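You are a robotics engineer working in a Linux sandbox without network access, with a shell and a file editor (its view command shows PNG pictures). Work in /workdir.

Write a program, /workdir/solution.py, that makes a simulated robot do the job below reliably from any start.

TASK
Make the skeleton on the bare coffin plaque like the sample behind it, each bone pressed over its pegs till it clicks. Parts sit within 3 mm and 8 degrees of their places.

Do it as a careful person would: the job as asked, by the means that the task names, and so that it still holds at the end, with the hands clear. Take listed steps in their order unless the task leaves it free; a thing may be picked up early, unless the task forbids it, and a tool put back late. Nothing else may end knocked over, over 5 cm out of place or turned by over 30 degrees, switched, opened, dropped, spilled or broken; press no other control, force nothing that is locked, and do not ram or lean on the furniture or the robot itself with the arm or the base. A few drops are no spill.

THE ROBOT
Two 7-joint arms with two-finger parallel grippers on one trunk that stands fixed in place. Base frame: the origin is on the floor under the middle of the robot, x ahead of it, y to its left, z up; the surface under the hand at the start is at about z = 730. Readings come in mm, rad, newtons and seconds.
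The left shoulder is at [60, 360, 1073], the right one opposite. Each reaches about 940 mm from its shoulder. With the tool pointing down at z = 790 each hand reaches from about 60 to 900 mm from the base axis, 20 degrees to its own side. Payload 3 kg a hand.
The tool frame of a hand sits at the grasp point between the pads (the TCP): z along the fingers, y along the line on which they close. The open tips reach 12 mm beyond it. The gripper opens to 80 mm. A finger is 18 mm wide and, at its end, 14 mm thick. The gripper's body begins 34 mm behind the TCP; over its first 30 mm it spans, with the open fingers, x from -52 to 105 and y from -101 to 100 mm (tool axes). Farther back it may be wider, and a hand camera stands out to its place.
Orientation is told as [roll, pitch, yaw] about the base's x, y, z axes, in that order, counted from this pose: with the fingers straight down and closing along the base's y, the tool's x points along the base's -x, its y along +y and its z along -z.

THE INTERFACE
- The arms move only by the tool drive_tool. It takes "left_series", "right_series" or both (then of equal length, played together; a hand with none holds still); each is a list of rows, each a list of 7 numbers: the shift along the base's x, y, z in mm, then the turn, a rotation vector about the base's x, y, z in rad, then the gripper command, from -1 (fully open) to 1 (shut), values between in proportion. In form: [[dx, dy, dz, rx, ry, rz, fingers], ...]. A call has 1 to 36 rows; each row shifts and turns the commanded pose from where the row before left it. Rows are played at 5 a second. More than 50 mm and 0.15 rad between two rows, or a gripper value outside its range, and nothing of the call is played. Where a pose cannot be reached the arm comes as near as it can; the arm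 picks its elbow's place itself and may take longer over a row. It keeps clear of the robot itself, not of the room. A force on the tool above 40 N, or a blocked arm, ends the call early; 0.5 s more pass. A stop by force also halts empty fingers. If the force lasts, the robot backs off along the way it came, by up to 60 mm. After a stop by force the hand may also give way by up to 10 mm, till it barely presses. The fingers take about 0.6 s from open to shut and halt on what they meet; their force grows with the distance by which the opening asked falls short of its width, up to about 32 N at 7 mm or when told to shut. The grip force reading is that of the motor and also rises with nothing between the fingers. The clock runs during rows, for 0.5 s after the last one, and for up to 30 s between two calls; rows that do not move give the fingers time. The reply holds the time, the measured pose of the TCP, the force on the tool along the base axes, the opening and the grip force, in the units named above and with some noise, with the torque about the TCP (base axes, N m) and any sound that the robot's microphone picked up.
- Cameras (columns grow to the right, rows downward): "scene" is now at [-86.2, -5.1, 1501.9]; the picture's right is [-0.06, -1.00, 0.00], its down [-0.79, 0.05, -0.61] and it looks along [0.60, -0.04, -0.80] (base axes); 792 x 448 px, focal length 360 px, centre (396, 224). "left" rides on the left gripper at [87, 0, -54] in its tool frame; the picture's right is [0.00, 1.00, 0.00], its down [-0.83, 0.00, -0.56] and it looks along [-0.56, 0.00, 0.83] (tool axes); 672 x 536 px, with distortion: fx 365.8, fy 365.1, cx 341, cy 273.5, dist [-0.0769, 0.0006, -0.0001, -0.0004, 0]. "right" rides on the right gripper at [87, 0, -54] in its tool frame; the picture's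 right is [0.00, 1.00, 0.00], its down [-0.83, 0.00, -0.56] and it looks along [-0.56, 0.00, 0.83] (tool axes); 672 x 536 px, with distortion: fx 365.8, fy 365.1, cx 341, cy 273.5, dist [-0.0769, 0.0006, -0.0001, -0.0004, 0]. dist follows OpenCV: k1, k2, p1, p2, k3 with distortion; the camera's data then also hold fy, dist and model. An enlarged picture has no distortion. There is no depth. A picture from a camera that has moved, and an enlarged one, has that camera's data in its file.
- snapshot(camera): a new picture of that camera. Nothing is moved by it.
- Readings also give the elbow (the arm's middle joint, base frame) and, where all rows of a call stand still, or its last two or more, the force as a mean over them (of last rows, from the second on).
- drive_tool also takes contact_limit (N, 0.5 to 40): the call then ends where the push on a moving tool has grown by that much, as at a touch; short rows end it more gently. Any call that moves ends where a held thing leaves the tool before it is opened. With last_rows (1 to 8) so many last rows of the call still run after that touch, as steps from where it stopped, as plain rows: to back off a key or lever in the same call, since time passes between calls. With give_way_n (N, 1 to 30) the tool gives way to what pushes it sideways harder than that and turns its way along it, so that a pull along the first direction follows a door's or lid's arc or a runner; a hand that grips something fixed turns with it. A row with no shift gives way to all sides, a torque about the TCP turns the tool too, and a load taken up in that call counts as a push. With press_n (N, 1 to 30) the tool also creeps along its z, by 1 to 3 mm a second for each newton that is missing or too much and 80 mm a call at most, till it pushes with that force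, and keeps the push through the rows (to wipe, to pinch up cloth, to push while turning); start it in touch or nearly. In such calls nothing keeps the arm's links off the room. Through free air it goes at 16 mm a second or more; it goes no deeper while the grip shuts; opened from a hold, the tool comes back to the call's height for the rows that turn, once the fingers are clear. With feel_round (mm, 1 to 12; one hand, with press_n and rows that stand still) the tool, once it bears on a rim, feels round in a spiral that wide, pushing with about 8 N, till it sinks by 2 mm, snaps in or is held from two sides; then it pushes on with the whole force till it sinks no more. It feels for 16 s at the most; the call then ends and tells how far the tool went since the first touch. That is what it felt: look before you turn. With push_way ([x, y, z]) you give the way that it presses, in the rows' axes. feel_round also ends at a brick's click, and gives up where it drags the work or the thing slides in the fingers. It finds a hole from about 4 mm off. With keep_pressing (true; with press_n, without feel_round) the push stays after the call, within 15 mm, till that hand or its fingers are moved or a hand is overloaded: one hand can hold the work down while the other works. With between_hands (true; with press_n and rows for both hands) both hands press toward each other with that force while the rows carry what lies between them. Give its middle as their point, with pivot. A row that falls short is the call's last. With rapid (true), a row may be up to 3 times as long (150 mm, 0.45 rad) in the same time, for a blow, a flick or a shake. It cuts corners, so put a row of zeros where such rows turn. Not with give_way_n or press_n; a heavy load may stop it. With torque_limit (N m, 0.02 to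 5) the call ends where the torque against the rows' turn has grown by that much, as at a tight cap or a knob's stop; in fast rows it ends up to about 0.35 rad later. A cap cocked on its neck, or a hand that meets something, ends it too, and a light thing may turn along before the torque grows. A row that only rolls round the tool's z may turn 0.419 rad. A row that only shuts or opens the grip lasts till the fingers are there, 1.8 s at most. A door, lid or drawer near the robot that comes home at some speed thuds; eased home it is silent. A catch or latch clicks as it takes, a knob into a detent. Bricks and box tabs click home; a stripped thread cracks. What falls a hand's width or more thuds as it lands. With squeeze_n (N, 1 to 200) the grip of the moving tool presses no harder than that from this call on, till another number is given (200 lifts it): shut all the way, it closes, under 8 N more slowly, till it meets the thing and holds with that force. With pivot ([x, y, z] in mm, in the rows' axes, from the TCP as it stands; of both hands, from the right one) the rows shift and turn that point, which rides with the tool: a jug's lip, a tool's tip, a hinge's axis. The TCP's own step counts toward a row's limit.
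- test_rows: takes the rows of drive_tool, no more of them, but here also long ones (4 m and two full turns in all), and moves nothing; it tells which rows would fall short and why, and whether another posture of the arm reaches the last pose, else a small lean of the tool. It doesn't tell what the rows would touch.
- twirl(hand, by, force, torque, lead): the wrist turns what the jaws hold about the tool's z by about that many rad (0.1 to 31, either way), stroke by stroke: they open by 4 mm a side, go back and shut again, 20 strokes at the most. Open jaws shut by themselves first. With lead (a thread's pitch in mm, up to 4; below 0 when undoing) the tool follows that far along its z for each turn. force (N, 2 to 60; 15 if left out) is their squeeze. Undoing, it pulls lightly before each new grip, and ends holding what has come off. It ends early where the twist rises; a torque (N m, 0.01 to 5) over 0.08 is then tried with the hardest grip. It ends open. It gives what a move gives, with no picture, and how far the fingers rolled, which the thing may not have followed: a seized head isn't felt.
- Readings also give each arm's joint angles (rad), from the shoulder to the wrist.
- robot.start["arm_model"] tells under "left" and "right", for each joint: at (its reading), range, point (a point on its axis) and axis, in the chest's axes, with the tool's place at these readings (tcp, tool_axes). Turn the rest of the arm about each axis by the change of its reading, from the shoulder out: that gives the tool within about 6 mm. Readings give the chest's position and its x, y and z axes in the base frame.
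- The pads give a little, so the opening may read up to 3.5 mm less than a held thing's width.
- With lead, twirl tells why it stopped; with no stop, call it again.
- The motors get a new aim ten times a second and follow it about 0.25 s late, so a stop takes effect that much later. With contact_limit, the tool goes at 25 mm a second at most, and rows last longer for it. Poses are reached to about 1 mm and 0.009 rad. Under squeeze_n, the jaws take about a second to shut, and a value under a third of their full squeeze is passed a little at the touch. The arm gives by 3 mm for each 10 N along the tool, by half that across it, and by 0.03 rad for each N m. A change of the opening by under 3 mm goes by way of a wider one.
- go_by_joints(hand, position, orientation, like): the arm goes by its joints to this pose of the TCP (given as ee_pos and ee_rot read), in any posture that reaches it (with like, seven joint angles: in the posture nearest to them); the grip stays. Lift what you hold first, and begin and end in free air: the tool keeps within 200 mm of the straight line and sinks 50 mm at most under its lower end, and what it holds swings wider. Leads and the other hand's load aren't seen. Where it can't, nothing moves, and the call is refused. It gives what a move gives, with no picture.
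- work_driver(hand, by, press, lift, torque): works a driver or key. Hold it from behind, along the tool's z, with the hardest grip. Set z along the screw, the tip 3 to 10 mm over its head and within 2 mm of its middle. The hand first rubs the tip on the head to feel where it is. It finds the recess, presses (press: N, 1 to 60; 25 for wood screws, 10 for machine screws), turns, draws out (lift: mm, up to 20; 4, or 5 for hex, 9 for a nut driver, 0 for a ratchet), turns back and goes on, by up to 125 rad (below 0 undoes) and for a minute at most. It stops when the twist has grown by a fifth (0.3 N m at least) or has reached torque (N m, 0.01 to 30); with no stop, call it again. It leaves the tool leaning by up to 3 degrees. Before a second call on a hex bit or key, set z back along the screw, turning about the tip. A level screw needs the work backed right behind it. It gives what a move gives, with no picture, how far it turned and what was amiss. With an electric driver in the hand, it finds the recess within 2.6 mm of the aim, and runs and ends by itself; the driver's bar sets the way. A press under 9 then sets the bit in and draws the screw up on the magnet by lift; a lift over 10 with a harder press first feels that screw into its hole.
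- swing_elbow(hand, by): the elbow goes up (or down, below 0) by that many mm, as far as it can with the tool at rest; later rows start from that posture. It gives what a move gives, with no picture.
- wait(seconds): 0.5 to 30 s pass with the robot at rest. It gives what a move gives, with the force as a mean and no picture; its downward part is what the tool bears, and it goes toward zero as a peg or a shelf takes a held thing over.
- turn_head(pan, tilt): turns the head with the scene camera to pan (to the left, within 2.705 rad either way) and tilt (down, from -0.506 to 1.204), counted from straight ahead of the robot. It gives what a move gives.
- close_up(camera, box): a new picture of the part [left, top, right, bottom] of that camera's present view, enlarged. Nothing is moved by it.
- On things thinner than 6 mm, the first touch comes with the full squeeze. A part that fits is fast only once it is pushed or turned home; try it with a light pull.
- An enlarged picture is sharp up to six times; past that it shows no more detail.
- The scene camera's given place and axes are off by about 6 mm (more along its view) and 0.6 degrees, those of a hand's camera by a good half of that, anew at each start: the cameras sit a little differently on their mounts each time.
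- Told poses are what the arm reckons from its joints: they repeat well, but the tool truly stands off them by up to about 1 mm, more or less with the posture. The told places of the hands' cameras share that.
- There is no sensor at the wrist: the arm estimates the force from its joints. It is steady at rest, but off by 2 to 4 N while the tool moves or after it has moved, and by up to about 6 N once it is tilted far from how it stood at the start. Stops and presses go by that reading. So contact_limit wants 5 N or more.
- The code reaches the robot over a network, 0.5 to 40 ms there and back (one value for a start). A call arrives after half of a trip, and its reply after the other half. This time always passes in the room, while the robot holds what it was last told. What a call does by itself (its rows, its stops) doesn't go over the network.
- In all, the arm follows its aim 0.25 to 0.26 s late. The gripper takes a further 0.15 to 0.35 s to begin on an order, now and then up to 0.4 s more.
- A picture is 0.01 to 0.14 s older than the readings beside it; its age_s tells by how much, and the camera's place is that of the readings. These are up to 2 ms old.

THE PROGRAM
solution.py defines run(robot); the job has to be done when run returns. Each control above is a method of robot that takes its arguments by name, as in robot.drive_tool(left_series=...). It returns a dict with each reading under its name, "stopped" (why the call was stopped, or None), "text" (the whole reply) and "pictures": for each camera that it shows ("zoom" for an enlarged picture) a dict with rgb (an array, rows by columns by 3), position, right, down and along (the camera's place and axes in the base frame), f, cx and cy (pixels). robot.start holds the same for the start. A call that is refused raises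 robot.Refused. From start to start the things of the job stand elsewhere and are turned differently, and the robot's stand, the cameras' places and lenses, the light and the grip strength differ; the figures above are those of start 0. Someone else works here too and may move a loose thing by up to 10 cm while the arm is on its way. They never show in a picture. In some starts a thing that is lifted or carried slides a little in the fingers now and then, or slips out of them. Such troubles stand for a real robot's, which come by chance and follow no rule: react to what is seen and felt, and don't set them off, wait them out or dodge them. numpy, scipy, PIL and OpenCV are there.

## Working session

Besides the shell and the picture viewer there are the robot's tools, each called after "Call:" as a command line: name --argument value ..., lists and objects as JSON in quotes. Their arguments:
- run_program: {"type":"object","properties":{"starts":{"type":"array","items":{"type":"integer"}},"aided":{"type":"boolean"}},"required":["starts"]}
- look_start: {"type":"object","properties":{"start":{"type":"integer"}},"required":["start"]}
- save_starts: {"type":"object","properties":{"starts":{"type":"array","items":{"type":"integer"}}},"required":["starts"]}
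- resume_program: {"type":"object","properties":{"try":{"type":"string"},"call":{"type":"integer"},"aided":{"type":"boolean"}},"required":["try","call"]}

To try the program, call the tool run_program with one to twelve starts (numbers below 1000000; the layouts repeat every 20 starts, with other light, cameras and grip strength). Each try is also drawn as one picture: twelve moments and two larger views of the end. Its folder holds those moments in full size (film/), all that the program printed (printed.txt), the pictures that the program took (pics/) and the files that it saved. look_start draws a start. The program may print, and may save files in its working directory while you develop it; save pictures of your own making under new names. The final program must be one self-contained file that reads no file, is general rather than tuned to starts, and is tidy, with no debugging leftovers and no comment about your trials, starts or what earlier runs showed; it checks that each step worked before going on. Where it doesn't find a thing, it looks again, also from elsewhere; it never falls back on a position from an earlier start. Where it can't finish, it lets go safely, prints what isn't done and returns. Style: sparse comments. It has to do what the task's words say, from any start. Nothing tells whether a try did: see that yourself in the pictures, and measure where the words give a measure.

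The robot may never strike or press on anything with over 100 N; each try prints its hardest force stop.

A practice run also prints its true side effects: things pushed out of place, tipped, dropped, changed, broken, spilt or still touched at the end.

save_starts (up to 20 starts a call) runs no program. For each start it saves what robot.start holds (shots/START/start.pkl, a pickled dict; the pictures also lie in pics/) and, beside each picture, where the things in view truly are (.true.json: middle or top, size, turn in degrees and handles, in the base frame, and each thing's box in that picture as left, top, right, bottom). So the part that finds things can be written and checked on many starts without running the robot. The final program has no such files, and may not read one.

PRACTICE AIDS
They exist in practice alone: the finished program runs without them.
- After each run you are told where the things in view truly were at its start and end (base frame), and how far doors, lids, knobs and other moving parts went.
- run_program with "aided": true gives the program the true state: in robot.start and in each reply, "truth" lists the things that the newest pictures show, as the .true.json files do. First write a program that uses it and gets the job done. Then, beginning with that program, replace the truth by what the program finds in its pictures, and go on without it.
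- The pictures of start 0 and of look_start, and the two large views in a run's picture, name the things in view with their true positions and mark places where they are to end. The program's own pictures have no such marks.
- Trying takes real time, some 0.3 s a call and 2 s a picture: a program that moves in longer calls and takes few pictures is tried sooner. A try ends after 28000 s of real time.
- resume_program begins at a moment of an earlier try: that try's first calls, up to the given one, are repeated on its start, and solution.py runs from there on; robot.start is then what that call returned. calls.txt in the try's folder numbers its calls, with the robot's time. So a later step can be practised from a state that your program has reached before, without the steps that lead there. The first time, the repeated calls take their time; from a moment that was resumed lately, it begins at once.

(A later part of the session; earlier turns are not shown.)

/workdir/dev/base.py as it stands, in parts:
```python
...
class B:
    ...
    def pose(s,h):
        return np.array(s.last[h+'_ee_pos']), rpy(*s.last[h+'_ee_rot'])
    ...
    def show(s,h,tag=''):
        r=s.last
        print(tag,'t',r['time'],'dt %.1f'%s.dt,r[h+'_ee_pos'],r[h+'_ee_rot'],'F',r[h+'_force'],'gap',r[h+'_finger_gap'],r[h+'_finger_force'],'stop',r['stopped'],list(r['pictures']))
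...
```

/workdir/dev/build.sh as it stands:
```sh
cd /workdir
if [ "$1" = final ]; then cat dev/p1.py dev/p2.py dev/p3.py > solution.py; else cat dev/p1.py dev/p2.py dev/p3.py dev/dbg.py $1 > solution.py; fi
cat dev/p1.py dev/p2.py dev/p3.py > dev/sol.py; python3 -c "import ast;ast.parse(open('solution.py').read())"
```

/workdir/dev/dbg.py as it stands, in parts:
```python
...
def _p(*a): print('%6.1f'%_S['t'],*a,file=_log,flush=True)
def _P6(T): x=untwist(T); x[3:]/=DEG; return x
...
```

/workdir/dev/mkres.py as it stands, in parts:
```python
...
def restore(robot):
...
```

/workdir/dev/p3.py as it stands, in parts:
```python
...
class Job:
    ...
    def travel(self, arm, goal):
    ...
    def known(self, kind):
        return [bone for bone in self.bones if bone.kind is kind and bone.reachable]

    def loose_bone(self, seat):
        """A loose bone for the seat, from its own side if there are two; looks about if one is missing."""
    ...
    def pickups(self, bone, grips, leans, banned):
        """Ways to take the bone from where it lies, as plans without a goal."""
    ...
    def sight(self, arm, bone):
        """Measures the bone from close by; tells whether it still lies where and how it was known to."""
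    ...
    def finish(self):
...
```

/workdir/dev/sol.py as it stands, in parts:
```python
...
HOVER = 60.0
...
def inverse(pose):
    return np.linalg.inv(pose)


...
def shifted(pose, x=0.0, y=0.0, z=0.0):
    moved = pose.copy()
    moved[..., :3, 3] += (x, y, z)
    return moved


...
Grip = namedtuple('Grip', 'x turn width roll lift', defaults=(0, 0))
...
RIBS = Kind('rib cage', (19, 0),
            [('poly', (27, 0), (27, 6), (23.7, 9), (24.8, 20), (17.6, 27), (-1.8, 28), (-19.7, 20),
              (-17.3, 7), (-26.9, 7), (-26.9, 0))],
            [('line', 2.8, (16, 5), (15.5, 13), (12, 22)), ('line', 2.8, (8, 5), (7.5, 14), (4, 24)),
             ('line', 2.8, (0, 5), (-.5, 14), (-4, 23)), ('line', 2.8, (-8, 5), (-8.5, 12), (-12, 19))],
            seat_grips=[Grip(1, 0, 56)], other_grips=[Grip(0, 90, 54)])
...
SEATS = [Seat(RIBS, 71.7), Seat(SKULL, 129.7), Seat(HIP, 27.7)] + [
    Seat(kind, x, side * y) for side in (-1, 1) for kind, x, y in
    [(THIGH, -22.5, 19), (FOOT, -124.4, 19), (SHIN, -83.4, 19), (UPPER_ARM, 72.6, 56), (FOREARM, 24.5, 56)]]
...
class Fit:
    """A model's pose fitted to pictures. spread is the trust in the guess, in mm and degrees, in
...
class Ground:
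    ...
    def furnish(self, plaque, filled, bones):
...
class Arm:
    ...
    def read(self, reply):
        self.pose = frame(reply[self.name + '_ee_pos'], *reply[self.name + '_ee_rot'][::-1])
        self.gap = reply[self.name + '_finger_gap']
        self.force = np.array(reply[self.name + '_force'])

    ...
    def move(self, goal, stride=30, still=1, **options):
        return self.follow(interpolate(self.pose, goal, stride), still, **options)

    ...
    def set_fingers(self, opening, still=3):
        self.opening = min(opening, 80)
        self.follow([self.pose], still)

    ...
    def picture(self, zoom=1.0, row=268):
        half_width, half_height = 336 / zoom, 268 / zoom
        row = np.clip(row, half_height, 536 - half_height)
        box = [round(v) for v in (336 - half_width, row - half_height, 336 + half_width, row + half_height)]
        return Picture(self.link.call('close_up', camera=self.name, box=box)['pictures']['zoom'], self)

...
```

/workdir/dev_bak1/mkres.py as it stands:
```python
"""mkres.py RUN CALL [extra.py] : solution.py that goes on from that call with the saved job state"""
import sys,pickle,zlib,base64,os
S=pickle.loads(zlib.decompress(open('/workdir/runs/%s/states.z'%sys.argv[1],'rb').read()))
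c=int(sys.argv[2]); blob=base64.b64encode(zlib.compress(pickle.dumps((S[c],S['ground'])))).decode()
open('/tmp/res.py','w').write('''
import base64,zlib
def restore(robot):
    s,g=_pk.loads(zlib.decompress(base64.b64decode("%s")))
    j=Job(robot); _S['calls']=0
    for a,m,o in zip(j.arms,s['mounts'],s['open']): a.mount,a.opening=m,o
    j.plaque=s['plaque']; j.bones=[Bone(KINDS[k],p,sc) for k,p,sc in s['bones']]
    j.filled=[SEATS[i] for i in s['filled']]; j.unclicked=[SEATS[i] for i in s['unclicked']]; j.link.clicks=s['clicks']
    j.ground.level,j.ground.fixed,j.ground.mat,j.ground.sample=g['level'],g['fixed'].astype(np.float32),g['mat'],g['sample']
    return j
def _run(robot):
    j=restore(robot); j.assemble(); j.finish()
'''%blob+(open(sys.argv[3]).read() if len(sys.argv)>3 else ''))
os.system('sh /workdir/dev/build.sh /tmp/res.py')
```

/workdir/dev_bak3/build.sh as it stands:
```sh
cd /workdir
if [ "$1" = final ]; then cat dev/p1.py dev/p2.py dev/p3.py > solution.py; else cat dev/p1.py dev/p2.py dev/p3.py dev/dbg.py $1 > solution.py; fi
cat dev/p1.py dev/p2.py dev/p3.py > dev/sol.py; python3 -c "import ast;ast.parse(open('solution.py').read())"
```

```bash
cd /workdir; cut -c1-200 runs/025_start15/log.txt; ls runs/025_start15 runs/025_start15/pics | head -60; tail -40 runs/025_start15/calls.txt
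```

```text
 117.1 -- call 0
 117.1 PLAN rib cage [ 919.  194.  739. -154.] 1025.2 ('left', (0, 90, 54, 0), 1, 45)  [600. 330. 180.]
 127.8   touch left [893.4  201.96 750.09] (6, array([-43.47,  11.65])) 749.4052787294481
 127.8 -- call 6
 127.8 PLAN rib cage [ 876.  206.  739. -154.] 9.5 ('left', (1, 0, 56, 0), 0, 30)  [600. 330. -90.]
 129.7       fit sight rib cage #0 0.97 714 [-0.02  0.04 -0.01 -0.01  0.   -0.07]
 129.7    sight FALSE
 129.7 -- call 9
 129.7 PLAN rib cage [ 917.  195.  739. -157.] 263.5 ('left', (1, 0, 56, 0), 0, 45)  [600. 330. -90.]
 141.0   touch left [891.49 203.73 750.09] (6, array([-43.47,  11.65])) 749.3052164262283
 141.0 -- call 15
 141.0 PLAN rib cage [ 873.  207.  739. -157.] 9.3 ('left', (1, 0, 56, 0), 0, 30)  [600. 330. -90.]
 142.9       fit sight rib cage #1 0.97 713 [-0.06  0.05 -0.01 -0.01  0.   -0.07]
 142.9    sight FALSE
 142.9 -- call 18
 142.9 PLAN rib cage [ 914.  192.  739. -165.] 13.9 ('left', (1, 0, 56, 0), 0, 38)  [600. 330. -90.]
 144.6       fit sight rib cage #2 0.96 714 [ 0.08  0.06 -0.   -0.    0.   -0.  ]
 150.5    !! left stopped in row 1 (left hand): the held thing left the tool; the commanded pose is now the measured one [909.  191.4 757. ] [2.2 0.5 1. ] 0.0
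 154.4   pick False gap 0.0 of 56.0
 154.4       fit sight rib cage #3 0.97 714 [ 0.04  0.14 -0.01 -0.    0.   -0.11]
 154.4    sight FALSE
 154.4 -- call 29
 154.4 PLAN rib cage [ 947.  199.  739. -145.] 1031.7 ('left', (0, 90, 54, 0), 1, 45)  [600. 330. 180.]
 165.7   touch left [921.04 206.5  750.08] (6, array([-43.47,  11.65])) 749.3041837203338
 165.7 -- call 35
 165.7 PLAN rib cage [ 904.  211.  739. -145.] 18.4 ('left', (0, 90, 54, 0), 1, 45)  [600. 330. 180.]
 165.7   travel FAILED left [901.3  213.83 817.13 -48.55  25.34 117.22] [ 877.4   217.9   782.2    58.34    0.27 -170.04]
 165.7 -- call 35
 165.7 PLAN rib cage [ 904.  211.  739. -145.] 19.6 ('left', (0, 90, 54, 0), 1, 38)  [600. 330. 180.]
 165.7   travel FAILED left [901.59 213.42 817.28 -41.12  21.46 119.42] [ 877.4   217.9   782.2    58.34    0.27 -170.04]
 165.7 -- call 35
 165.7 PLAN rib cage [ 904.  211.  739. -145.] 33.4 ('left', (0, 90, 54, 0), 1, 45)  [600. 330. 180.]
 165.7   travel FAILED left [901.3  213.83 817.13 -48.55  25.34 117.22] [ 877.4   217.9   782.2    58.34    0.27 -170.04]
 165.7 -- call 35
 165.7 PLAN rib cage [ 904.  211.  739. -145.] 34.6 ('left', (0, 90, 54, 0), 1, 38)  [600. 330. 180.]
 165.7   travel FAILED left [901.59 213.42 817.28 -41.12  21.46 119.42] [ 877.4   217.9   782.2    58.34    0.27 -170.04]
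 165.7 -- call 35
 165.7 PLAN rib cage [ 904.  211.  739. -145.] 48.4 ('left', (0, 90, 54, 0), 1, 45)  [600. 330. 180.]
 165.7   travel FAILED left [901.3  213.83 817.13 -48.55  25.34 117.22] [ 877.4   217.9   782.2    58.34    0.27 -170.04]
 165.7 -- call 35
 165.7 PLAN rib cage [ 904.  211.  739. -145.] 49.6 ('left', (0, 90, 54, 0), 1, 38)  [600. 330. 180.]
 165.7   travel FAILED left [901.59 213.42 817.28 -41.12  21.46 119.42] [ 877.4   217.9   782.2    58.34    0.27 -170.04]
 165.7 -- call 35
 165.7 PLAN rib cage [ 904.  211.  739. -145.] 63.4 ('left', (0, 90, 54, 0), 1, 45)  [600. 330. 180.]
 165.7   travel FAILED left [901.3  213.83 817.13 -48.55  25.34 117.22] [ 877.4   217.9   782.2    58.34    0.27 -170.04]
 165.7 -- call 35
 165.7 PLAN rib cage [ 904.  211.  739. -145.] 64.6 ('left', (0, 90, 54, 0), 1, 38)  [600. 330. 180.]
 165.7   travel FAILED left [901.59 213.42 817.28 -41.12  21.46 119.42] [ 877.4   217.9   782.2    58.34    0.27 -170.04]
 165.7 -- call 35
 165.7 PLAN rib cage [ 904.  211.  739. -145.] 78.4 ('left', (0, 90, 54, 0), 1, 45)  [600. 330. 180.]
 165.7   travel FAILED left [901.3  213.83 817.13 -48.55  25.34 117.22] [ 877.4   217.9   782.2    58.34    0.27 -170.04]
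 165.7 -- call 35
 165.7 PLAN rib cage [ 904.  211.  739. -145.] 79.6 ('left', (0, 90, 54, 0), 1, 38)  [600. 330. 180.]
 165.7   travel FAILED left [901.59 213.42 817.28 -41.12  21.46 119.42] [ 877.4   217.9   782.2    58.34    0.27 -170.04]
 165.7 -- call 35
 165.7 PLAN rib cage [ 904.  211.  739. -145.] 93.4 ('left', (0, 90, 54, 0), 1, 45)  [600. 330. 180.]
 165.7   travel FAILED left [901.3  213.83 817.13 -48.55  25.34 117.22] [ 877.4   217.9   782.2    58.34    0.27 -170.04]
 165.7 -- call 35
 165.7 PLAN rib cage [ 904.  211.  739. -145.] 94.6 ('left', (0, 90, 54, 0), 1, 38)  [600. 330. 180.]
 165.7   travel FAILED left [901.59 213.42 817.28 -41.12  21.46 119.42] [ 877.4   217.9   782.2    58.34    0.27 -170.04]
 165.7 -- call 35
 165.7 PLAN rib cage [ 904.  211.  739. -145.] 108.4 ('left', (0, 90, 54, 0), 1, 45)  [600. 330. 180.]
 165.7   travel FAILED left [901.3  213.83 817.13 -48.55  25.34 117.22] [ 877.4   217.9   782.2    58.34    0.27 -170.04]
 165.7 -- call 35
 165.7 PLAN rib cage [ 904.  211.  739. -145.] 109.6 ('left', (0, 90, 54, 0), 1, 38)  [600. 330. 180.]
 165.7   travel FAILED left [901.59 213.42 817.28 -41.12  21.46 119.42] [ 877.4   217.9   782.2    58.34    0.27 -170.04]
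 165.7 -- call 35
 165.7 PLAN rib cage [ 904.  211.  739. -145.] 123.4 ('left', (0, 90, 54, 0), 1, 45)  [600. 330. 180.]
 165.7   travel FAILED left [901.3  213.83 817.13 -48.55  25.34 117.22] [ 877.4   217.9   782.2    58.34    0.27 -170.04]
 165.7 -- call 35
 165.7 PLAN rib cage [ 904.  211.  739. -145.] 124.6 ('left', (0, 90, 54, 0), 1, 38)  [600. 330. 180.]
 165.7   travel FAILED left [901.59 213.42 817.28 -41.12  21.46 119.42] [ 877.4   217.9   782.2    58.34    0.27 -170.04]
 165.7 -- call 35
 165.7 PLAN rib cage [ 904.  211.  739. -145.] 138.4 ('left', (0, 90, 54, 0), 1, 45)  [600. 330. 180.]
 165.7   travel FAILED left [901.3  213.83 817.13 -48.55  25.34 117.22] [ 877.4   217.9   782.2    58.34    0.27 -170.04]
 165.7 -- call 35
 165.7 PLAN rib cage [ 904.  211.  739. -145.] 139.6 ('left', (0, 90, 54, 0), 1, 38)  [600. 330. 180.]
 165.7   travel FAILED left [901.59 213.42 817.28 -41.12  21.46 119.42] [ 877.4   217.9   782.2    58.34    0.27 -170.04]
 165.7 -- call 35
 165.7 PLAN rib cage [ 904.  211.  739. -145.] 153.4 ('left', (0, 90, 54, 0), 1, 45)  [600. 330. 180.]
 165.7   travel FAILED left [901.3  213.83 817.13 -48.55  25.34 117.22] [ 877.4   217.9   782.2    58.34    0.27 -170.04]
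 178.4 END real 119 s
runs/025_start15:
calls.txt
film
film.png
log.txt
pics
pics.pkl
printed.txt
solution.py
states.z

runs/025_start15/pics:
099_zoom.json
099_zoom.png
110_zoom.json
110_zoom.png
120_zoom.json
120_zoom.png
124_zoom.json
124_zoom.png
133_zoom.json
133_zoom.png
80 115.5 s drive_tool
81 117.1 s drive_tool
82 117.1 s close_up
83 117.5 s test_rows
84 118.7 s drive_tool
85 120.6 s drive_tool
86 123.3 s drive_tool
87 126.5 s drive_tool
88 127.8 s drive_tool
89 128.1 s test_rows
90 129.7 s drive_tool
91 129.7 s close_up
92 130.3 s test_rows
93 131.8 s drive_tool
94 133.8 s drive_tool
95 136.5 s drive_tool
96 139.6 s drive_tool
97 141.0 s drive_tool
98 141.3 s test_rows
99 142.9 s drive_tool
100 142.9 s close_up
101 143.5 s test_rows
102 144.6 s drive_tool
103 144.7 s close_up
104 145.0 s test_rows
105 146.1 s drive_tool
106 147.9 s drive_tool
107 149.2 s drive_tool
108 150.5 s drive_tool
109 152.9 s drive_tool
110 154.4 s drive_tool
111 154.4 s close_up
112 155.1 s test_rows
113 156.5 s drive_tool
114 158.5 s drive_tool
115 161.2 s drive_tool
116 164.3 s drive_tool
117 165.7 s drive_tool
118 172.4 s test_rows
119 178.4 s drive_tool
```

View /workdir/runs/025_start15/film.png

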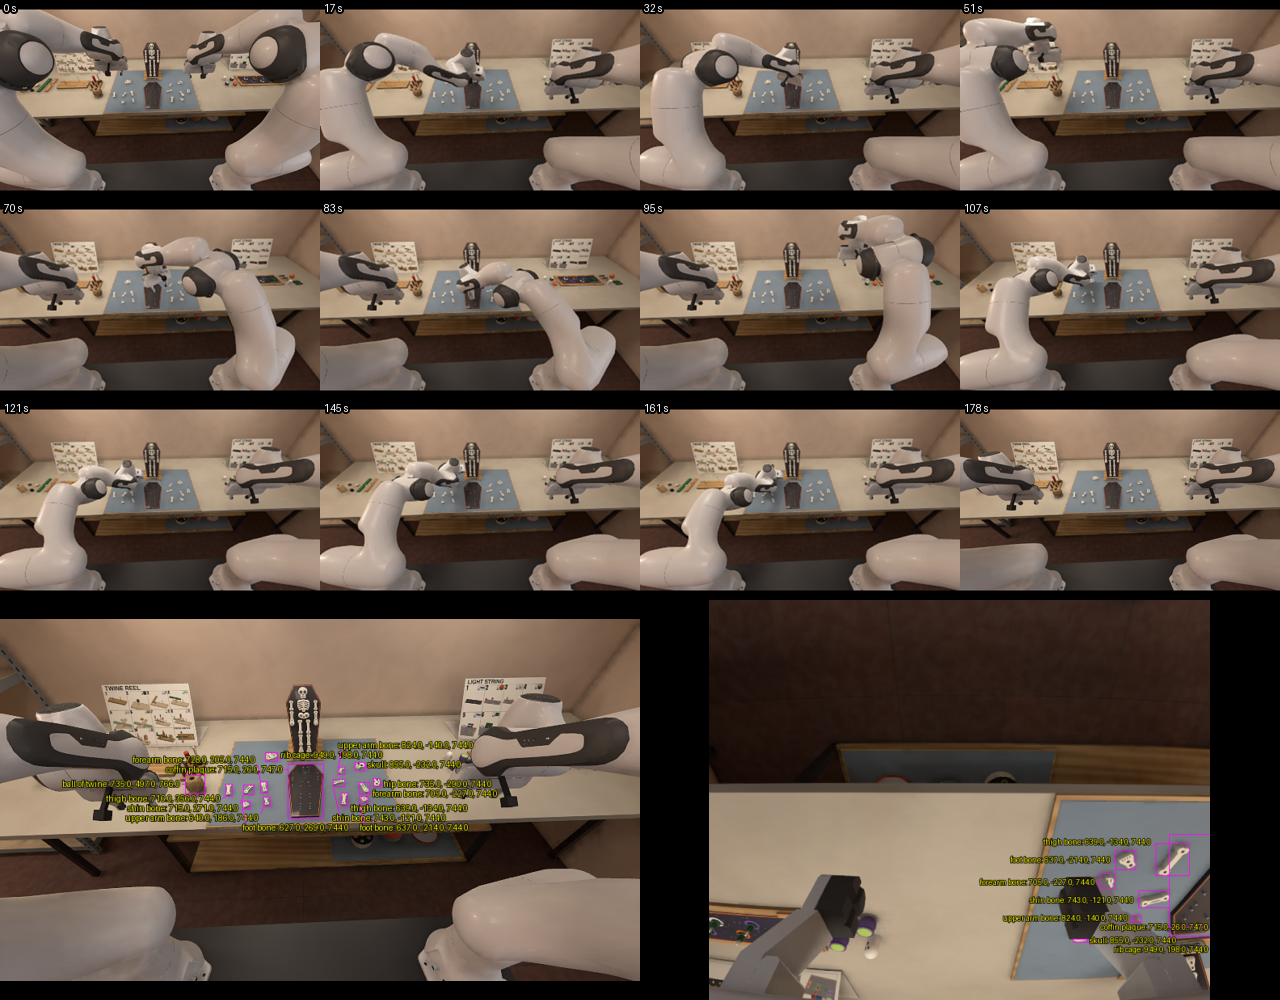

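```bash
cd /workdir; for f in runs/0{1[0-9],2[0-5]}_*/log.txt; do awk -v f=$f '/PLAN/{p=$0} /  pick /{ if (p ~ /rib cage/ && p !~ /tilt/) print f, substr(p,22,200), $0 }' $f; done | sed 's/runs\///; s/\/log.txt//' | awk '{$1=$1};1' | cut -c1-160 | tail -70
```

```text
010_start0 [624.63 246.89 739.19 -40.89] 1.3 ('left', (1, 0, 56), 0, 30) seat 105.7 pick True gap 54.4 of 56
010_start18 [771.82 225.55 738.69 -51.87] 7.4 ('left', (1, 0, 56), 0, 0) [720. 240. -60.] 107.6 pick True gap 54.7 of 56
010_start18 [719.99 240.84 738.98 -60.1 ] 0.9 ('left', (1, 0, 56), 0, 30) seat 123.0 pick True gap 54.5 of 56
010_start7 [813.76 424.19 738.81 117.59] 5.1 ('left', (1, 0, 56), 1, 15) seat 116.2 pick True gap 54.5 of 56
011_start21 [677.43 345.16 738.48 -26.13] 10.3 ('left', (1, 0, 56), 0, 38) [660. 300. -30.] 109.2 pick True gap 54.3 of 56
011_start21 [659.52 300.18 739.21 -29.99] 2.1 ('left', (1, 0, 56), 0, 22) seat 124.2 pick True gap 54.3 of 56
011_start23 [741.35 261.72 739.09 -68.92] 1.9 ('left', (1, 0, 56), 1, 22) seat 110.7 pick True gap 54.2 of 56
011_start26 [359.21 282.46 739.4 177.75] 0.0 ('right', (1, 0, 56), 0, 30) seat 108.9 pick True gap 54.4 of 56
011_start29 [881.94 312.42 739.18 119.38] 12.6 ('left', (1, 0, 56), 0, 30) [780. 300. 90.] 113.2 pick True gap 54.2 of 56
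011_start29 [780.21 299.95 738.89 90.15] 2.6 ('left', (1, 0, 56), 1, 22) seat 134.9 pick True gap 54.2 of 56
011_start30 [812.24 129.59 739.21 173.47] 6.8 ('left', (1, 0, 56), 0, 15) [ 750. 210. -120.] 116.0 pick True gap 54.5 of 56
011_start30 [ 750.36 209.5 739.08 -120.15] 0.0 ('left', (1, 0, 56), 1, 30) seat 137.4 pick True gap 54.3 of 56
011_start35 [ 893.35 262.88 738.88 -167.21] 9.6 ('left', (1, 0, 56), 0, 30) [810. 300. -90.] 110.0 pick True gap 54.4 of 56
011_start35 [ 827.27 306.76 739.8 -103.17] 4.2 ('left', (1, 0, 56), 1, 22) seat 131.0 pick True gap 54.7 of 56
014_start2 [ 509.43 250.54 738.78 -172.97] 3.0 ('right', (1, 0, 56, 0), 0, 22) seat 111.0 pick True gap 54.5 of 56
014_start2 [779.69 89.03 739.57 30.19] 0.3 ('left', (1, 0, 56, 0), 1, 30) seat 188.1 pick True gap 54.2 of 56
014_start4 [422.53 350.37 739.4 119.7 ] 3.8 ('right', (1, 0, 56, 0), 1, 30) seat 107.9 pick True gap 54.6 of 56
014_start5 [753.94 289.41 739.12 -74.61] 6.6 ('left', (1, 0, 56, 0), 0, 15) [750. 210. -60.] 109.8 pick True gap 54.4 of 56
014_start5 [750.14 209.63 739.07 -59.96] 0.3 ('left', (1, 0, 56, 0), 1, 30) seat 131.2 pick True gap 54.6 of 56
014_start8 [753.28 356.42 739.3 125.59] 2.8 ('left', (1, 0, 56, 0), 0, 22) seat 108.2 pick True gap 54.4 of 56
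014_start8 [730.82 211.2 739.09 62.19] 10.4 ('left', (1, 0, 56, 0), 0, 0) [750. 240. 60.] 136.4 pick True gap 54.4 of 56
014_start8 [750.17 240.09 739.09 60.2 ] 2.2 ('left', (1, 0, 56, 0), 0, 22) seat 152.8 pick True gap 54.4 of 56
017_start11 [365. 267. 740. -24.] -0.0 ('left', (1, 0, 56, 0), 0, 30) seat 114.7 pick True gap 54.6 of 56.0
017_start12 [674. 149. 739. 158.] 0.4 ('right', (1, 0, 56, 0), 0, 30) seat 116.2 pick True gap 54.6 of 56.0
017_start12 [660. 121. 739. 150.] 0.0 ('right', (1, 0, 56, 0), 0, 30) seat 227.2 pick True gap 54.6 of 56.0
017_start13 [692. 328. 739. 170.] 4.6 ('left', (1, 0, 56, 0), 1, 22) seat 114.3 pick True gap 54.7 of 56.0
017_start14 [ 718. 281. 739. -174.] 1.7 ('left', (1, 0, 56, 0), 1, 30) seat 113.8 pick True gap 54.8 of 56.0
017_start16 [762. 345. 738. 148.] 4.5 ('left', (1, 0, 56, 0), 1, 15) seat 116.9 pick True gap 54.4 of 56.0
017_start17 [ 790. 152. 739. -140.] 10.1 ('left', (0, 90, 54, 0), 0, 0) [ 750. 180. -120.] 117.4 pick True gap 53.0 of 54.0
017_start17 [ 750. 181. 739. -120.] 0.9 ('left', (1, 0, 56, 0), 1, 30) seat 136.4 pick True gap 54.5 of 56.0
017_start19 [804. 437. 740. 37.] 2.8 ('left', (1, 0, 56, 0), 1, 22) seat 121.3 pick True gap 54.6 of 56.0
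019_start100 [625. 246. 739. -41.] 1.4 ('left', (1, 0, 56, 0), 0, 30) seat 106.5 pick True gap 54.3 of 56.0
019_start109 [884. 314. 739. 119.] 12.9 ('left', (0, 90, 54, 0), 0, 30) [810. 270. 30.] 110.7 pick True gap 53.1 of 54.0
019_start109 [810. 270. 739. 30.] 2.6 ('left', (1, 0, 56, 0), 1, 22) seat 147.1 pick True gap 54.9 of 56.0
023_start1 [678. 346. 739. -26.] 10.9 ('left', (0, 90, 54, 0), 1, 15) [690. 300. -30.] 109.7 pick True gap 53.3 of 54.0
023_start1 [684. 322. 739. -28.] 1.9 ('left', (1, 0, 56, 0), 0, 22) seat 146.6 pick True gap 54.5 of 56.0
023_start10 [809. 131. 740. 172.] 6.8 ('left', (1, 0, 56, 0), 0, 15) [ 750. 210. -120.] 120.0 pick True gap 54.3 of 56.0
023_start10 [ 751. 210. 739. -120.] 0.0 ('left', (1, 0, 56, 0), 1, 30) seat 143.4 pick True gap 54.3 of 56.0
023_start3 [741. 262. 740. -69.] 1.9 ('left', (1, 0, 56, 0), 1, 22) seat 108.7 pick True gap 54.8 of 56.0
023_start3 [727. 115. 740. 131.] 3.6 ('left', (1, 0, 56, 0), 1, 15) seat 149.7 pick True gap 54.8 of 56.0
023_start7 [814. 424. 739. 117.] 5.0 ('left', (1, 0, 56, 0), 1, 15) seat 116.5 pick True gap 54.8 of 56.0
023_start7 [811. 391. 739. -0.] 4.2 ('left', (1, 0, 56, 0), 1, 15) seat 198.5 pick True gap 54.8 of 56.0
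023_start9 [882. 313. 739. 119.] 12.6 ('left', (1, 0, 56, 0), 0, 30) [780. 300. 90.] 113.3 pick True gap 54.2 of 56.0
023_start9 [779. 299. 739. 90.] 2.6 ('left', (1, 0, 56, 0), 1, 22) seat 142.6 pick True gap 54.6 of 56.0
024_start15 [ 919. 194. 739. -154.] 157.2 ('left', (0, 0, 11, 90), 0, 38) [810. 180. -90.] 117.1 pick False gap 0.0 of 11.0
024_start18 [772. 225. 739. -52.] 4.0 ('left', (1, 0, 56, 0), 0, 15) seat 108.2 pick True gap 54.5 of 56.0
024_start2 [ 510. 252. 739. -173.] 9.6 ('right', (1, 0, 56, 0), 0, 22) seat 122.3 pick True gap 54.2 of 56.0
024_start6 [357. 283. 739. 178.] 3.7 ('left', (1, 0, 56, 0), 1, 22) seat 106.1 pick True gap 54.7 of 56.0
024_start6 [660. 119. 739. 60.] -0.0 ('left', (1, 0, 56, 0), 0, 30) seat 221.9 pick True gap 54.5 of 56.0
025_start15 [ 914. 192. 739. -165.] 13.9 ('left', (1, 0, 56, 0), 0, 38) [600. 330. -90.] 154.4 pick False gap 0.0 of 56.0
```

```bash
cd /workdir; grep -h -B7 'left the tool' runs/0{1[0-9],2[0-2],24}_*/log.txt | grep -E 'PLAN|left the tool|pick' | cut -c1-220 | tail -50; sed -n 66,84p runs/018_start109/calls.txt
```

```text
 376.9 PLAN left upper arm bone [549.43 143.69 739.1   14.78] 2.6 ('right', (0, 0, 10.4), 0, 22) seat
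 391.1   pick True gap 10.8 of 10.4
 395.2    !! right stopped in row 18 (right hand): the held thing left the tool; the commanded pose is now the measured one [573.3  36.9 791. ] [-0.3 -2.5 -0.7] 0.0
  91.6 PLAN rib cage [ 893.35  262.88  738.88 -167.21] 9.6 ('left', (1, 0, 56), 0, 30) [810. 300. -90.]
 110.0   pick True gap 54.4 of 56
 113.3    !! left stopped in row 12 (left hand): the held thing left the tool; the commanded pose is now the measured one [810.9 296.4 788.8] [-2.2 -0.1  1.7] 0.0
 468.7 PLAN left upper arm bone [537.11 149.61 739.8   53.37] 2.8 ('left', (0, 0, 10.4, 0), 0, 22)  seat
 484.4   pick True gap 9.0 of 10.4
 491.2    !! left stopped in row 32 (left hand): the held thing left the tool; the commanded pose is now the measured one [684.9  49.4 790. ] [-0.5  1.2 -0.6] 0.0
 379.3 PLAN right forearm bone [ 626.   -315.6   739.07   19.99] -0.0 ('right', (0, 0, 12.2, 0), 0, 30)  seat
 389.4    !! right stopped in row 5 (right hand): the held thing left the tool; the commanded pose is now the measured one [ 628.9 -315.   789.1] [-0.9 -0.5 -1.6] 0.0
 146.4   pick False gap 0.0 of 41.8
 146.4 PLAN skull [ 405. -265.  739.  -94.] 0.5 ('right', (3, -18, 42, 0), 1, 30)  seat
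 153.1    !! right stopped in row 2 (right hand): the held thing left the tool; the commanded pose is now the measured one [ 404.7 -265.6  757.5] [-1.9  0.6  1.2] 54.6
  97.7 PLAN rib cage [674. 149. 739. 158.] 0.4 ('right', (1, 0, 56, 0), 0, 30)  seat
 116.2   pick True gap 54.6 of 56.0
 119.2    !! right stopped in row 12 (right hand): the held thing left the tool; the commanded pose is now the measured one [580.1  46.4 788.3] [-0.9  0.2 -0.4] 0.0
 486.0 PLAN left foot bone [441. 229. 739.  30.] 0.0 ('left', (10, 0, 14, 0), 0, 30)  seat
 495.9    !! left stopped in row 5 (left hand): the held thing left the tool; the commanded pose is now the measured one [451.2 236.  788.9] [-2.2 -0.1 -2.1] 0.0
 120.2 PLAN skull [ 349. -215.  739.  -69.] 2.0 ('right', (3, -18, 42, 0), 1, 30)  seat
 134.5    !! right stopped in row 2 (right hand): the held thing left the tool; the commanded pose is now the measured one [ 350.  -214.1  756.6] [ 0.8 -0.6  1.6] 53.4
  90.4 PLAN rib cage [357. 283. 739. 178.] 3.7 ('left', (1, 0, 56, 0), 1, 22)  seat
 106.1   pick True gap 54.7 of 56.0
 111.4    !! left stopped in row 24 (left hand): the held thing left the tool; the commanded pose is now the measured one [567.2  20.1 787.4] [0.5 0.7 0.6] 0.0
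66 98.0 s close_up
67 102.9 s test_rows
68 105.4 s drive_tool
69 105.5 s test_rows
70 111.4 s drive_tool
71 111.4 s close_up
72 111.8 s test_rows
73 113.1 s drive_tool
74 114.8 s drive_tool
75 116.1 s drive_tool
76 117.2 s drive_tool
77 119.1 s drive_tool
78 120.6 s drive_tool
79 120.6 s close_up
80 121.6 s test_rows
81 129.3 s drive_tool
82 134.6 s drive_tool
83 134.6 s close_up
84 134.9 s test_rows
```

```bash
cd /workdir; for f in runs/0{1[0-9],2[0-5]}_*/log.txt; do awk -v f=$f '/PLAN/{p=$0} /  pick False/{ if (p !~ /tilt/) print f, substr(p,12,200), $0 }' $f; done | sed 's/runs\///; s/\/log.txt//' | awk '{$1=$1};1' | cut -c1-170; echo; cat runs/0{1[0-9],2[0-5]}_*/log.txt | grep -c '  pick True'; ls runs/018_start109/pics | sed -n 30,44p
```

```text
010_start0 left foot bone [440.37 181.17 739.2 30.19] 0.0 ('left', (10.5, 0, 14), 0, 30) seat 333.8 pick False gap 32.1 of 14
011_start29 right foot bone [ 582.64 -165.52 738.89 -14.84] 0.0 ('right', (10.5, 0, 14), 0, 30) seat 406.6 pick False gap 31.8 of 14
011_start35 left thigh bone [630.17 -89.71 739.8 150.01] 0.5 ('right', (0, 0, 12.2), 1, 30) seat 479.9 pick False gap 30.1 of 12.2
014_start5 right forearm bone [ 626. -315.6 739.07 19.99] -0.0 ('right', (0, 0, 12.2, 0), 0, 30) seat 392.8 pick False gap 19.9 of 12.2
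017_start11 skull [ 471. -292. 739. -95.] 0.5 ('right', (3, -18, 42, 0), 1, 30) seat 146.4 pick False gap 0.0 of 41.8
017_start12 left foot bone [441. 229. 739. 30.] 0.0 ('left', (10, 0, 14, 0), 0, 30) seat 499.2 pick False gap 13.0 of 14.0
019_start100 right shin bone [ 532. -213. 740. -79.] 0.0 ('right', (0, 0, 13, 0), 1, 30) seat 234.4 pick False gap 0.0 of 13.0
024_start15 rib cage [ 919. 194. 739. -154.] 157.2 ('left', (0, 0, 11, 90), 0, 38) [810. 180. -90.] 117.1 pick False gap 0.0 of 11.0
025_start15 rib cage [ 914. 192. 739. -165.] 13.9 ('left', (1, 0, 56, 0), 0, 38) [600. 330. -90.] 154.4 pick False gap 0.0 of 56.0

577
052_zoom.png
056_zoom.json
056_zoom.png
059_zoom.json
059_zoom.png
063_zoom.json
063_zoom.png
073_zoom.json
073_zoom.png
076_zoom.json
076_zoom.png
080_zoom.json
080_zoom.png
087_zoom.json
087_zoom.png
```

```bash
cd /workdir; python3 - <<'E'
import cv2,numpy as np
a=[cv2.imread(f) for f in ['runs/018_start109/pics/080_zoom.png','runs/018_start109/pics/087_zoom.png','runs/025_start15/pics/124_zoom.png','runs/025_start15/pics/133_zoom.png']]
a=[cv2.resize(x,(560,446)) for x in a]
cv2.imwrite('/tmp/show.png',np.vstack([np.hstack(a[:2]),np.hstack(a[2:])]))
E
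sed -n '/PLAN rib/,/pick/p' runs/019_start109/log.txt | head; sed -n 60,85p runs/019_start109/calls.txt
```

```text
  91.0 PLAN rib cage [884. 314. 739. 119.] 12.9 ('left', (0, 90, 54, 0), 0, 30)  [810. 270.  30.]
 103.3       fit sight rib cage #18 0.90 712 [ 0.03  0.3   0.01 -0.    0.   -0.09]
 109.2       fit view_held rib cage #19 0.95 683 [ 0.13  0.12  0.2  -0.25  0.04 -0.05]
 110.7   pick True gap 53.1 of 54.0
 129.1 PLAN rib cage [810. 270. 739.  30.] 2.6 ('left', (1, 0, 56, 0), 1, 22)  seat
 138.8       fit sight rib cage #21 0.87 714 [-0.42  0.02  0.01 -0.   -0.    0.01]
 145.5       fit view_held rib cage #22 0.88 673 [-0.48  0.38  0.26  0.25 -0.06 -0.16]
 147.1   pick True gap 54.9 of 56.0
60 84.9 s close_up
61 86.2 s test_rows
62 87.8 s drive_tool
63 87.8 s close_up
64 89.1 s test_rows
65 91.0 s drive_tool
66 91.0 s close_up
67 94.2 s test_rows
68 96.5 s drive_tool
69 96.6 s test_rows
70 103.3 s drive_tool
71 103.3 s close_up
72 103.5 s test_rows
73 104.6 s drive_tool
74 106.3 s drive_tool
75 107.7 s drive_tool
76 109.2 s drive_tool
77 109.2 s close_up
78 110.7 s drive_tool
79 110.8 s test_rows
80 118.5 s drive_tool
81 122.8 s drive_tool
82 122.8 s close_up
83 123.9 s drive_tool
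84 125.6 s drive_tool
85 127.3 s drive_tool
```

View /tmp/show.png

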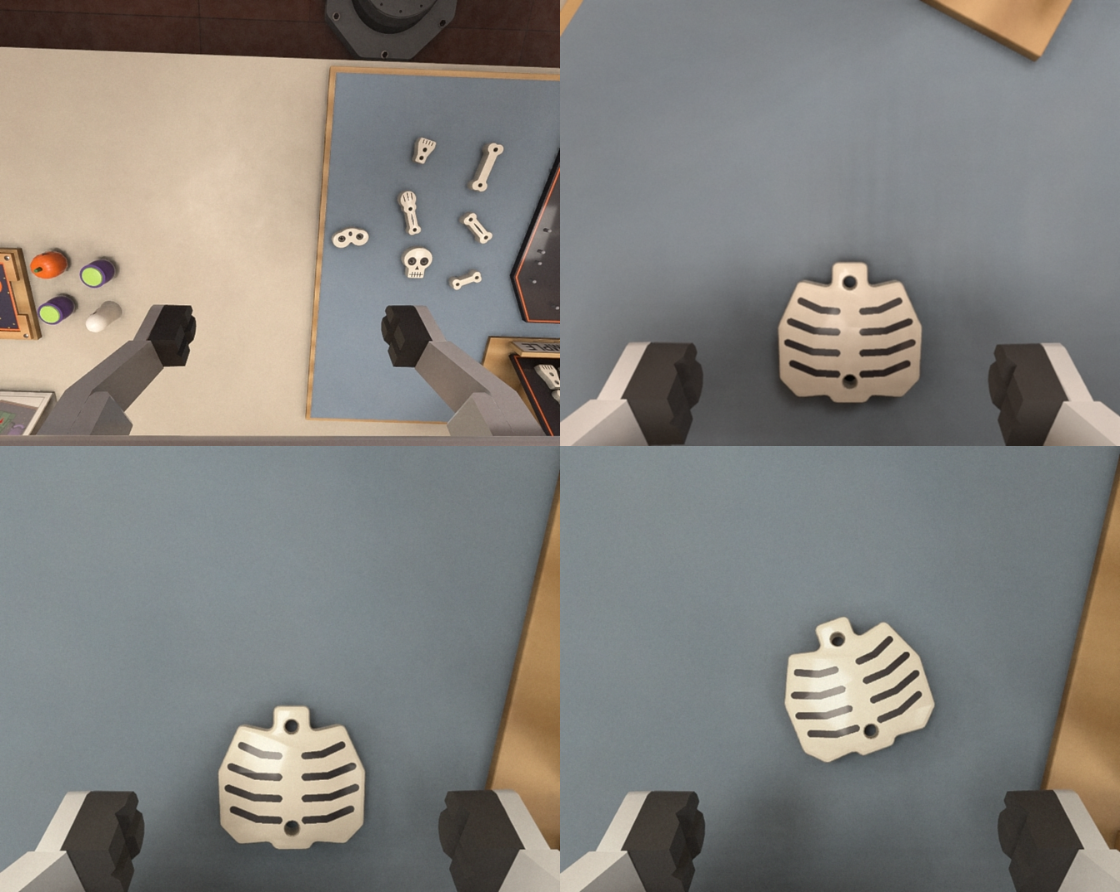

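```bash
cd /workdir; python3 - <<'E'
import pickle,zlib
S=pickle.loads(zlib.decompress(open('/workdir/runs/019_start100/states.z','rb').read())); print([k for k in S if k!='ground'][:4])
E
cat > dev/x7.py <<'E'
def _trial(j,kind,grip,lean,flip):
    for _ in range(4):
        bone=j.known(kind)
        if not bone: 
            bone=j.loose_bone(next(s for s in SEATS if s.kind is kind))
            if bone is None: return
        else: bone=bone[0]
        if not bone.flat: _p('T not flat'); return
        j.ground.furnish(j.plaque,j.filled,[b for b in j.bones if b is not bone])
        plan=min((p for p in j.pickups(bone,[grip],{lean:0},[]) if p.key[2]==flip),key=lambda p:p.cost)
        if plan.cost>40: _p('T skip',kind.name,grip,lean,flip,plan.cost); return
        arm=plan.arm; arm.opening=plan.opening
        if not j.travel(arm,shifted(bone.pose@plan.hold,z=HOVER)): return
        if not j.sight(arm,bone): continue
        grasp=bone.pose@plan.hold
        arm.move(shifted(grasp,z=16),15,0); arm.move(grasp,4,contact_limit=9); arm.grasp(plan.width); arm.set_fingers(0,4)
        gap=arm.gap; f=Fit([arm.picture(1.3,536)],kind,bone.pose,(3,3,1,1,3,4),3)
        _p('T',kind.name,'x',grip.x,'turn',grip.turn,'lean',lean,'flip',flip,'gap',gap,'%.2f'%f.score,_P6(inverse(bone.pose)@f.pose))
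        arm.set_fingers(plan.opening); arm.move(shifted(grasp,z=HOVER),15); j.sight(arm,bone)
        return
def _run(robot):
    j=restore(robot)
    for flip in (0,1):
        for lean in (30,38):
            for x in (-8,-5,-2,1,3,5): _trial(j,RIBS,Grip(x*(1-2*flip)-4*flip,0,56),lean,flip)
    j.finish()
E
python3 dev/mkres.py 019_start100 66 dev/x7.py
```

```text
[66, 89, 112, 133]
```

Call:
resume_program --try "019_start100" --call 66

```text
start 100: the program ran to its end; ended at 247 s after 148 calls; force stops 0; side effects: none; picture: runs/026_start100/film.png
truly, at the start (base frame, mm): coffin plaque middle [525.0, -65.0, 747.0], turned -90.0 degrees; skull middle [347.0, -212.0, 744.0], turned -159.0 degrees; rib cage middle [625.0, 246.0, 744.0], turned -131.0 degrees; hip bone middle [555.0, -400.0, 744.0], turned -80.0 degrees; upper arm bone middle [466.0, 83.0, 744.0], turned 122.0 degrees; upper arm bone middle [635.0, -230.0, 744.0], turned -120.0 degrees; forearm bone middle [561.0, 102.0, 744.0], turned -100.0 degrees; forearm bone middle [512.0, -324.0, 744.0], turned 170.0 degrees; thigh bone middle [525.0, 265.0, 744.0], turned -82.0 degrees; thigh bone middle [450.0, -225.0, 744.0], turned -102.0 degrees; shin bone middle [533.0, 163.0, 744.0], turned 0.0 degrees; shin bone middle [531.0, -214.0, 744.0], turned 11.0 degrees; foot bone middle [437.0, 178.0, 744.0], turned -60.0 degrees; foot bone middle [432.0, -314.0, 744.0], turned -105.0 degrees; skeleton sample middle [815.0, -65.0, 884.0], turned -90.0 degrees; skeleton kit board middle [620.0, -65.0, 734.0], turned -90.0 degrees
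truly, at the end (base frame, mm): coffin plaque middle [525.0, -65.0, 747.0], turned -90.0 degrees; skull middle [347.0, -212.0, 744.0], turned -159.0 degrees; rib cage middle [572.0, 287.0, 744.0], turned -135.0 degrees; hip bone middle [555.0, -400.0, 744.0], turned -80.0 degrees; upper arm bone middle [466.0, 83.0, 744.0], turned 122.0 degrees; upper arm bone middle [635.0, -230.0, 744.0], turned -120.0 degrees; forearm bone middle [561.0, 102.0, 744.0], turned -100.0 degrees; forearm bone middle [512.0, -324.0, 744.0], turned 170.0 degrees; thigh bone middle [517.0, 267.0, 744.0], turned -69.0 degrees; thigh bone middle [450.0, -225.0, 744.0], turned -102.0 degrees; shin bone middle [533.0, 163.0, 744.0], turned 0.0 degrees; shin bone middle [531.0, -214.0, 744.0], turned 11.0 degrees; foot bone middle [437.0, 178.0, 744.0], turned -60.0 degrees; foot bone middle [432.0, -314.0, 744.0], turned -105.0 degrees; ball of twine middle [452.0, 385.0, 766.0], turned -103.0 degrees; winding peg middle [615.0, 472.0, 761.0], turned -90.0 degrees
Not done, missing from the plaque: rib cage, skull, hip bone, right thigh bone, right foot bone, right shin bone, right upper arm bone, right forearm bone, left thigh bone, left foot bone, left shin bone, left upper arm bone, left forearm bone
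```

```bash
cd /workdir; grep -E ' T |!!' runs/026_start100/log.txt | cut -c1-170
```

```text
 102.8 T rib cage x -8 turn 0 lean 30 flip 0 gap 54.7 0.96 [-0.09  0.17  0.7   0.72 -0.1  -0.09]
 115.1 T rib cage x -5 turn 0 lean 30 flip 0 gap 54.5 0.98 [ 0.1  -0.7   0.73 -0.07 -0.05  0.12]
 127.2 T rib cage x -2 turn 0 lean 30 flip 0 gap 54.5 0.97 [ 0.29 -0.97  0.54 -0.2   0.15  0.04]
 139.1 T rib cage x 1 turn 0 lean 30 flip 0 gap 54.5 0.98 [-0.43 -0.42  0.81 -0.07  0.22  0.  ]
 148.4    !! left stopped in row 2 (left hand): the held thing left the tool; the commanded pose is now the measured one [629.8 240.6 758.1] [-1.2 -1.  -0.1] 52.2
 151.8 T rib cage x 3 turn 0 lean 30 flip 0 gap 0.0 0.14 [ 1.42  0.64 -0.67 -0.07 -9.88  4.99]
 161.9    !! left stopped in row 2 (left hand): the held thing left the tool; the commanded pose is now the measured one [607.1 254.4 757.4] [-1.1  0.1  0.7] 53.4
 164.9 T rib cage x 5 turn 0 lean 30 flip 0 gap 52.4 0.29 [-0.51 -0.36 -2.49 -0.   -1.95 -2.18]
 177.7 T rib cage x -8 turn 0 lean 38 flip 0 gap 54.7 0.99 [-0.21 -0.3   0.51 -0.24  0.09  0.14]
 189.7 T rib cage x -5 turn 0 lean 38 flip 0 gap 54.7 0.99 [ 0.05  0.42  0.83  0.56  0.19 -0.2 ]
 201.4 T rib cage x -2 turn 0 lean 38 flip 0 gap 54.5 0.97 [-0.02 -0.04  0.76 -0.05  0.17  0.08]
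 214.3 T rib cage x 1 turn 0 lean 38 flip 0 gap 54.5 0.98 [-1.29 -0.46  0.74  0.12  0.21  1.48]
 223.7    !! left stopped in row 2 (left hand): the held thing left the tool; the commanded pose is now the measured one [591.2 269.  758. ] [-0.9 -0.9  1. ] 53.6
 227.2 T rib cage x 3 turn 0 lean 38 flip 0 gap 52.7 0.30 [ 1.   -0.34 -1.93  0.1  -0.22 -0.79]
 238.9 T rib cage x 5 turn 0 lean 38 flip 0 gap 53.6 0.94 [-4.42  0.07  0.71  0.08 -0.25 -0.06]
 242.0 T skip rib cage Grip(x=4, turn=0, width=56, roll=0, lift=0) 30 1 3742.2529329530184
 242.0 T skip rib cage Grip(x=1, turn=0, width=56, roll=0, lift=0) 30 1 3742.226558263653
 242.0 T skip rib cage Grip(x=-2, turn=0, width=56, roll=0, lift=0) 30 1 3742.2007961601325
 242.0 T skip rib cage Grip(x=-5, turn=0, width=56, roll=0, lift=0) 30 1 3742.175570079291
 242.0 T skip rib cage Grip(x=-7, turn=0, width=56, roll=0, lift=0) 30 1 3742.159010065182
 242.0 T skip rib cage Grip(x=-9, turn=0, width=56, roll=0, lift=0) 30 1 3742.1426262688856
 242.0 T skip rib cage Grip(x=4, turn=0, width=56, roll=0, lift=0) 38 1 3810.368075290934
 242.0 T skip rib cage Grip(x=1, turn=0, width=56, roll=0, lift=0) 38 1 3810.366993090261
 242.0 T skip rib cage Grip(x=-2, turn=0, width=56, roll=0, lift=0) 38 1 3810.363852111418
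 242.0 T skip rib cage Grip(x=-5, turn=0, width=56, roll=0, lift=0) 38 1 3810.3586300890424
 242.0 T skip rib cage Grip(x=-7, turn=0, width=56, roll=0, lift=0) 38 1 3810.3539824038808
 242.0 T skip rib cage Grip(x=-9, turn=0, width=56, roll=0, lift=0) 38 1 3810.348394984847
```

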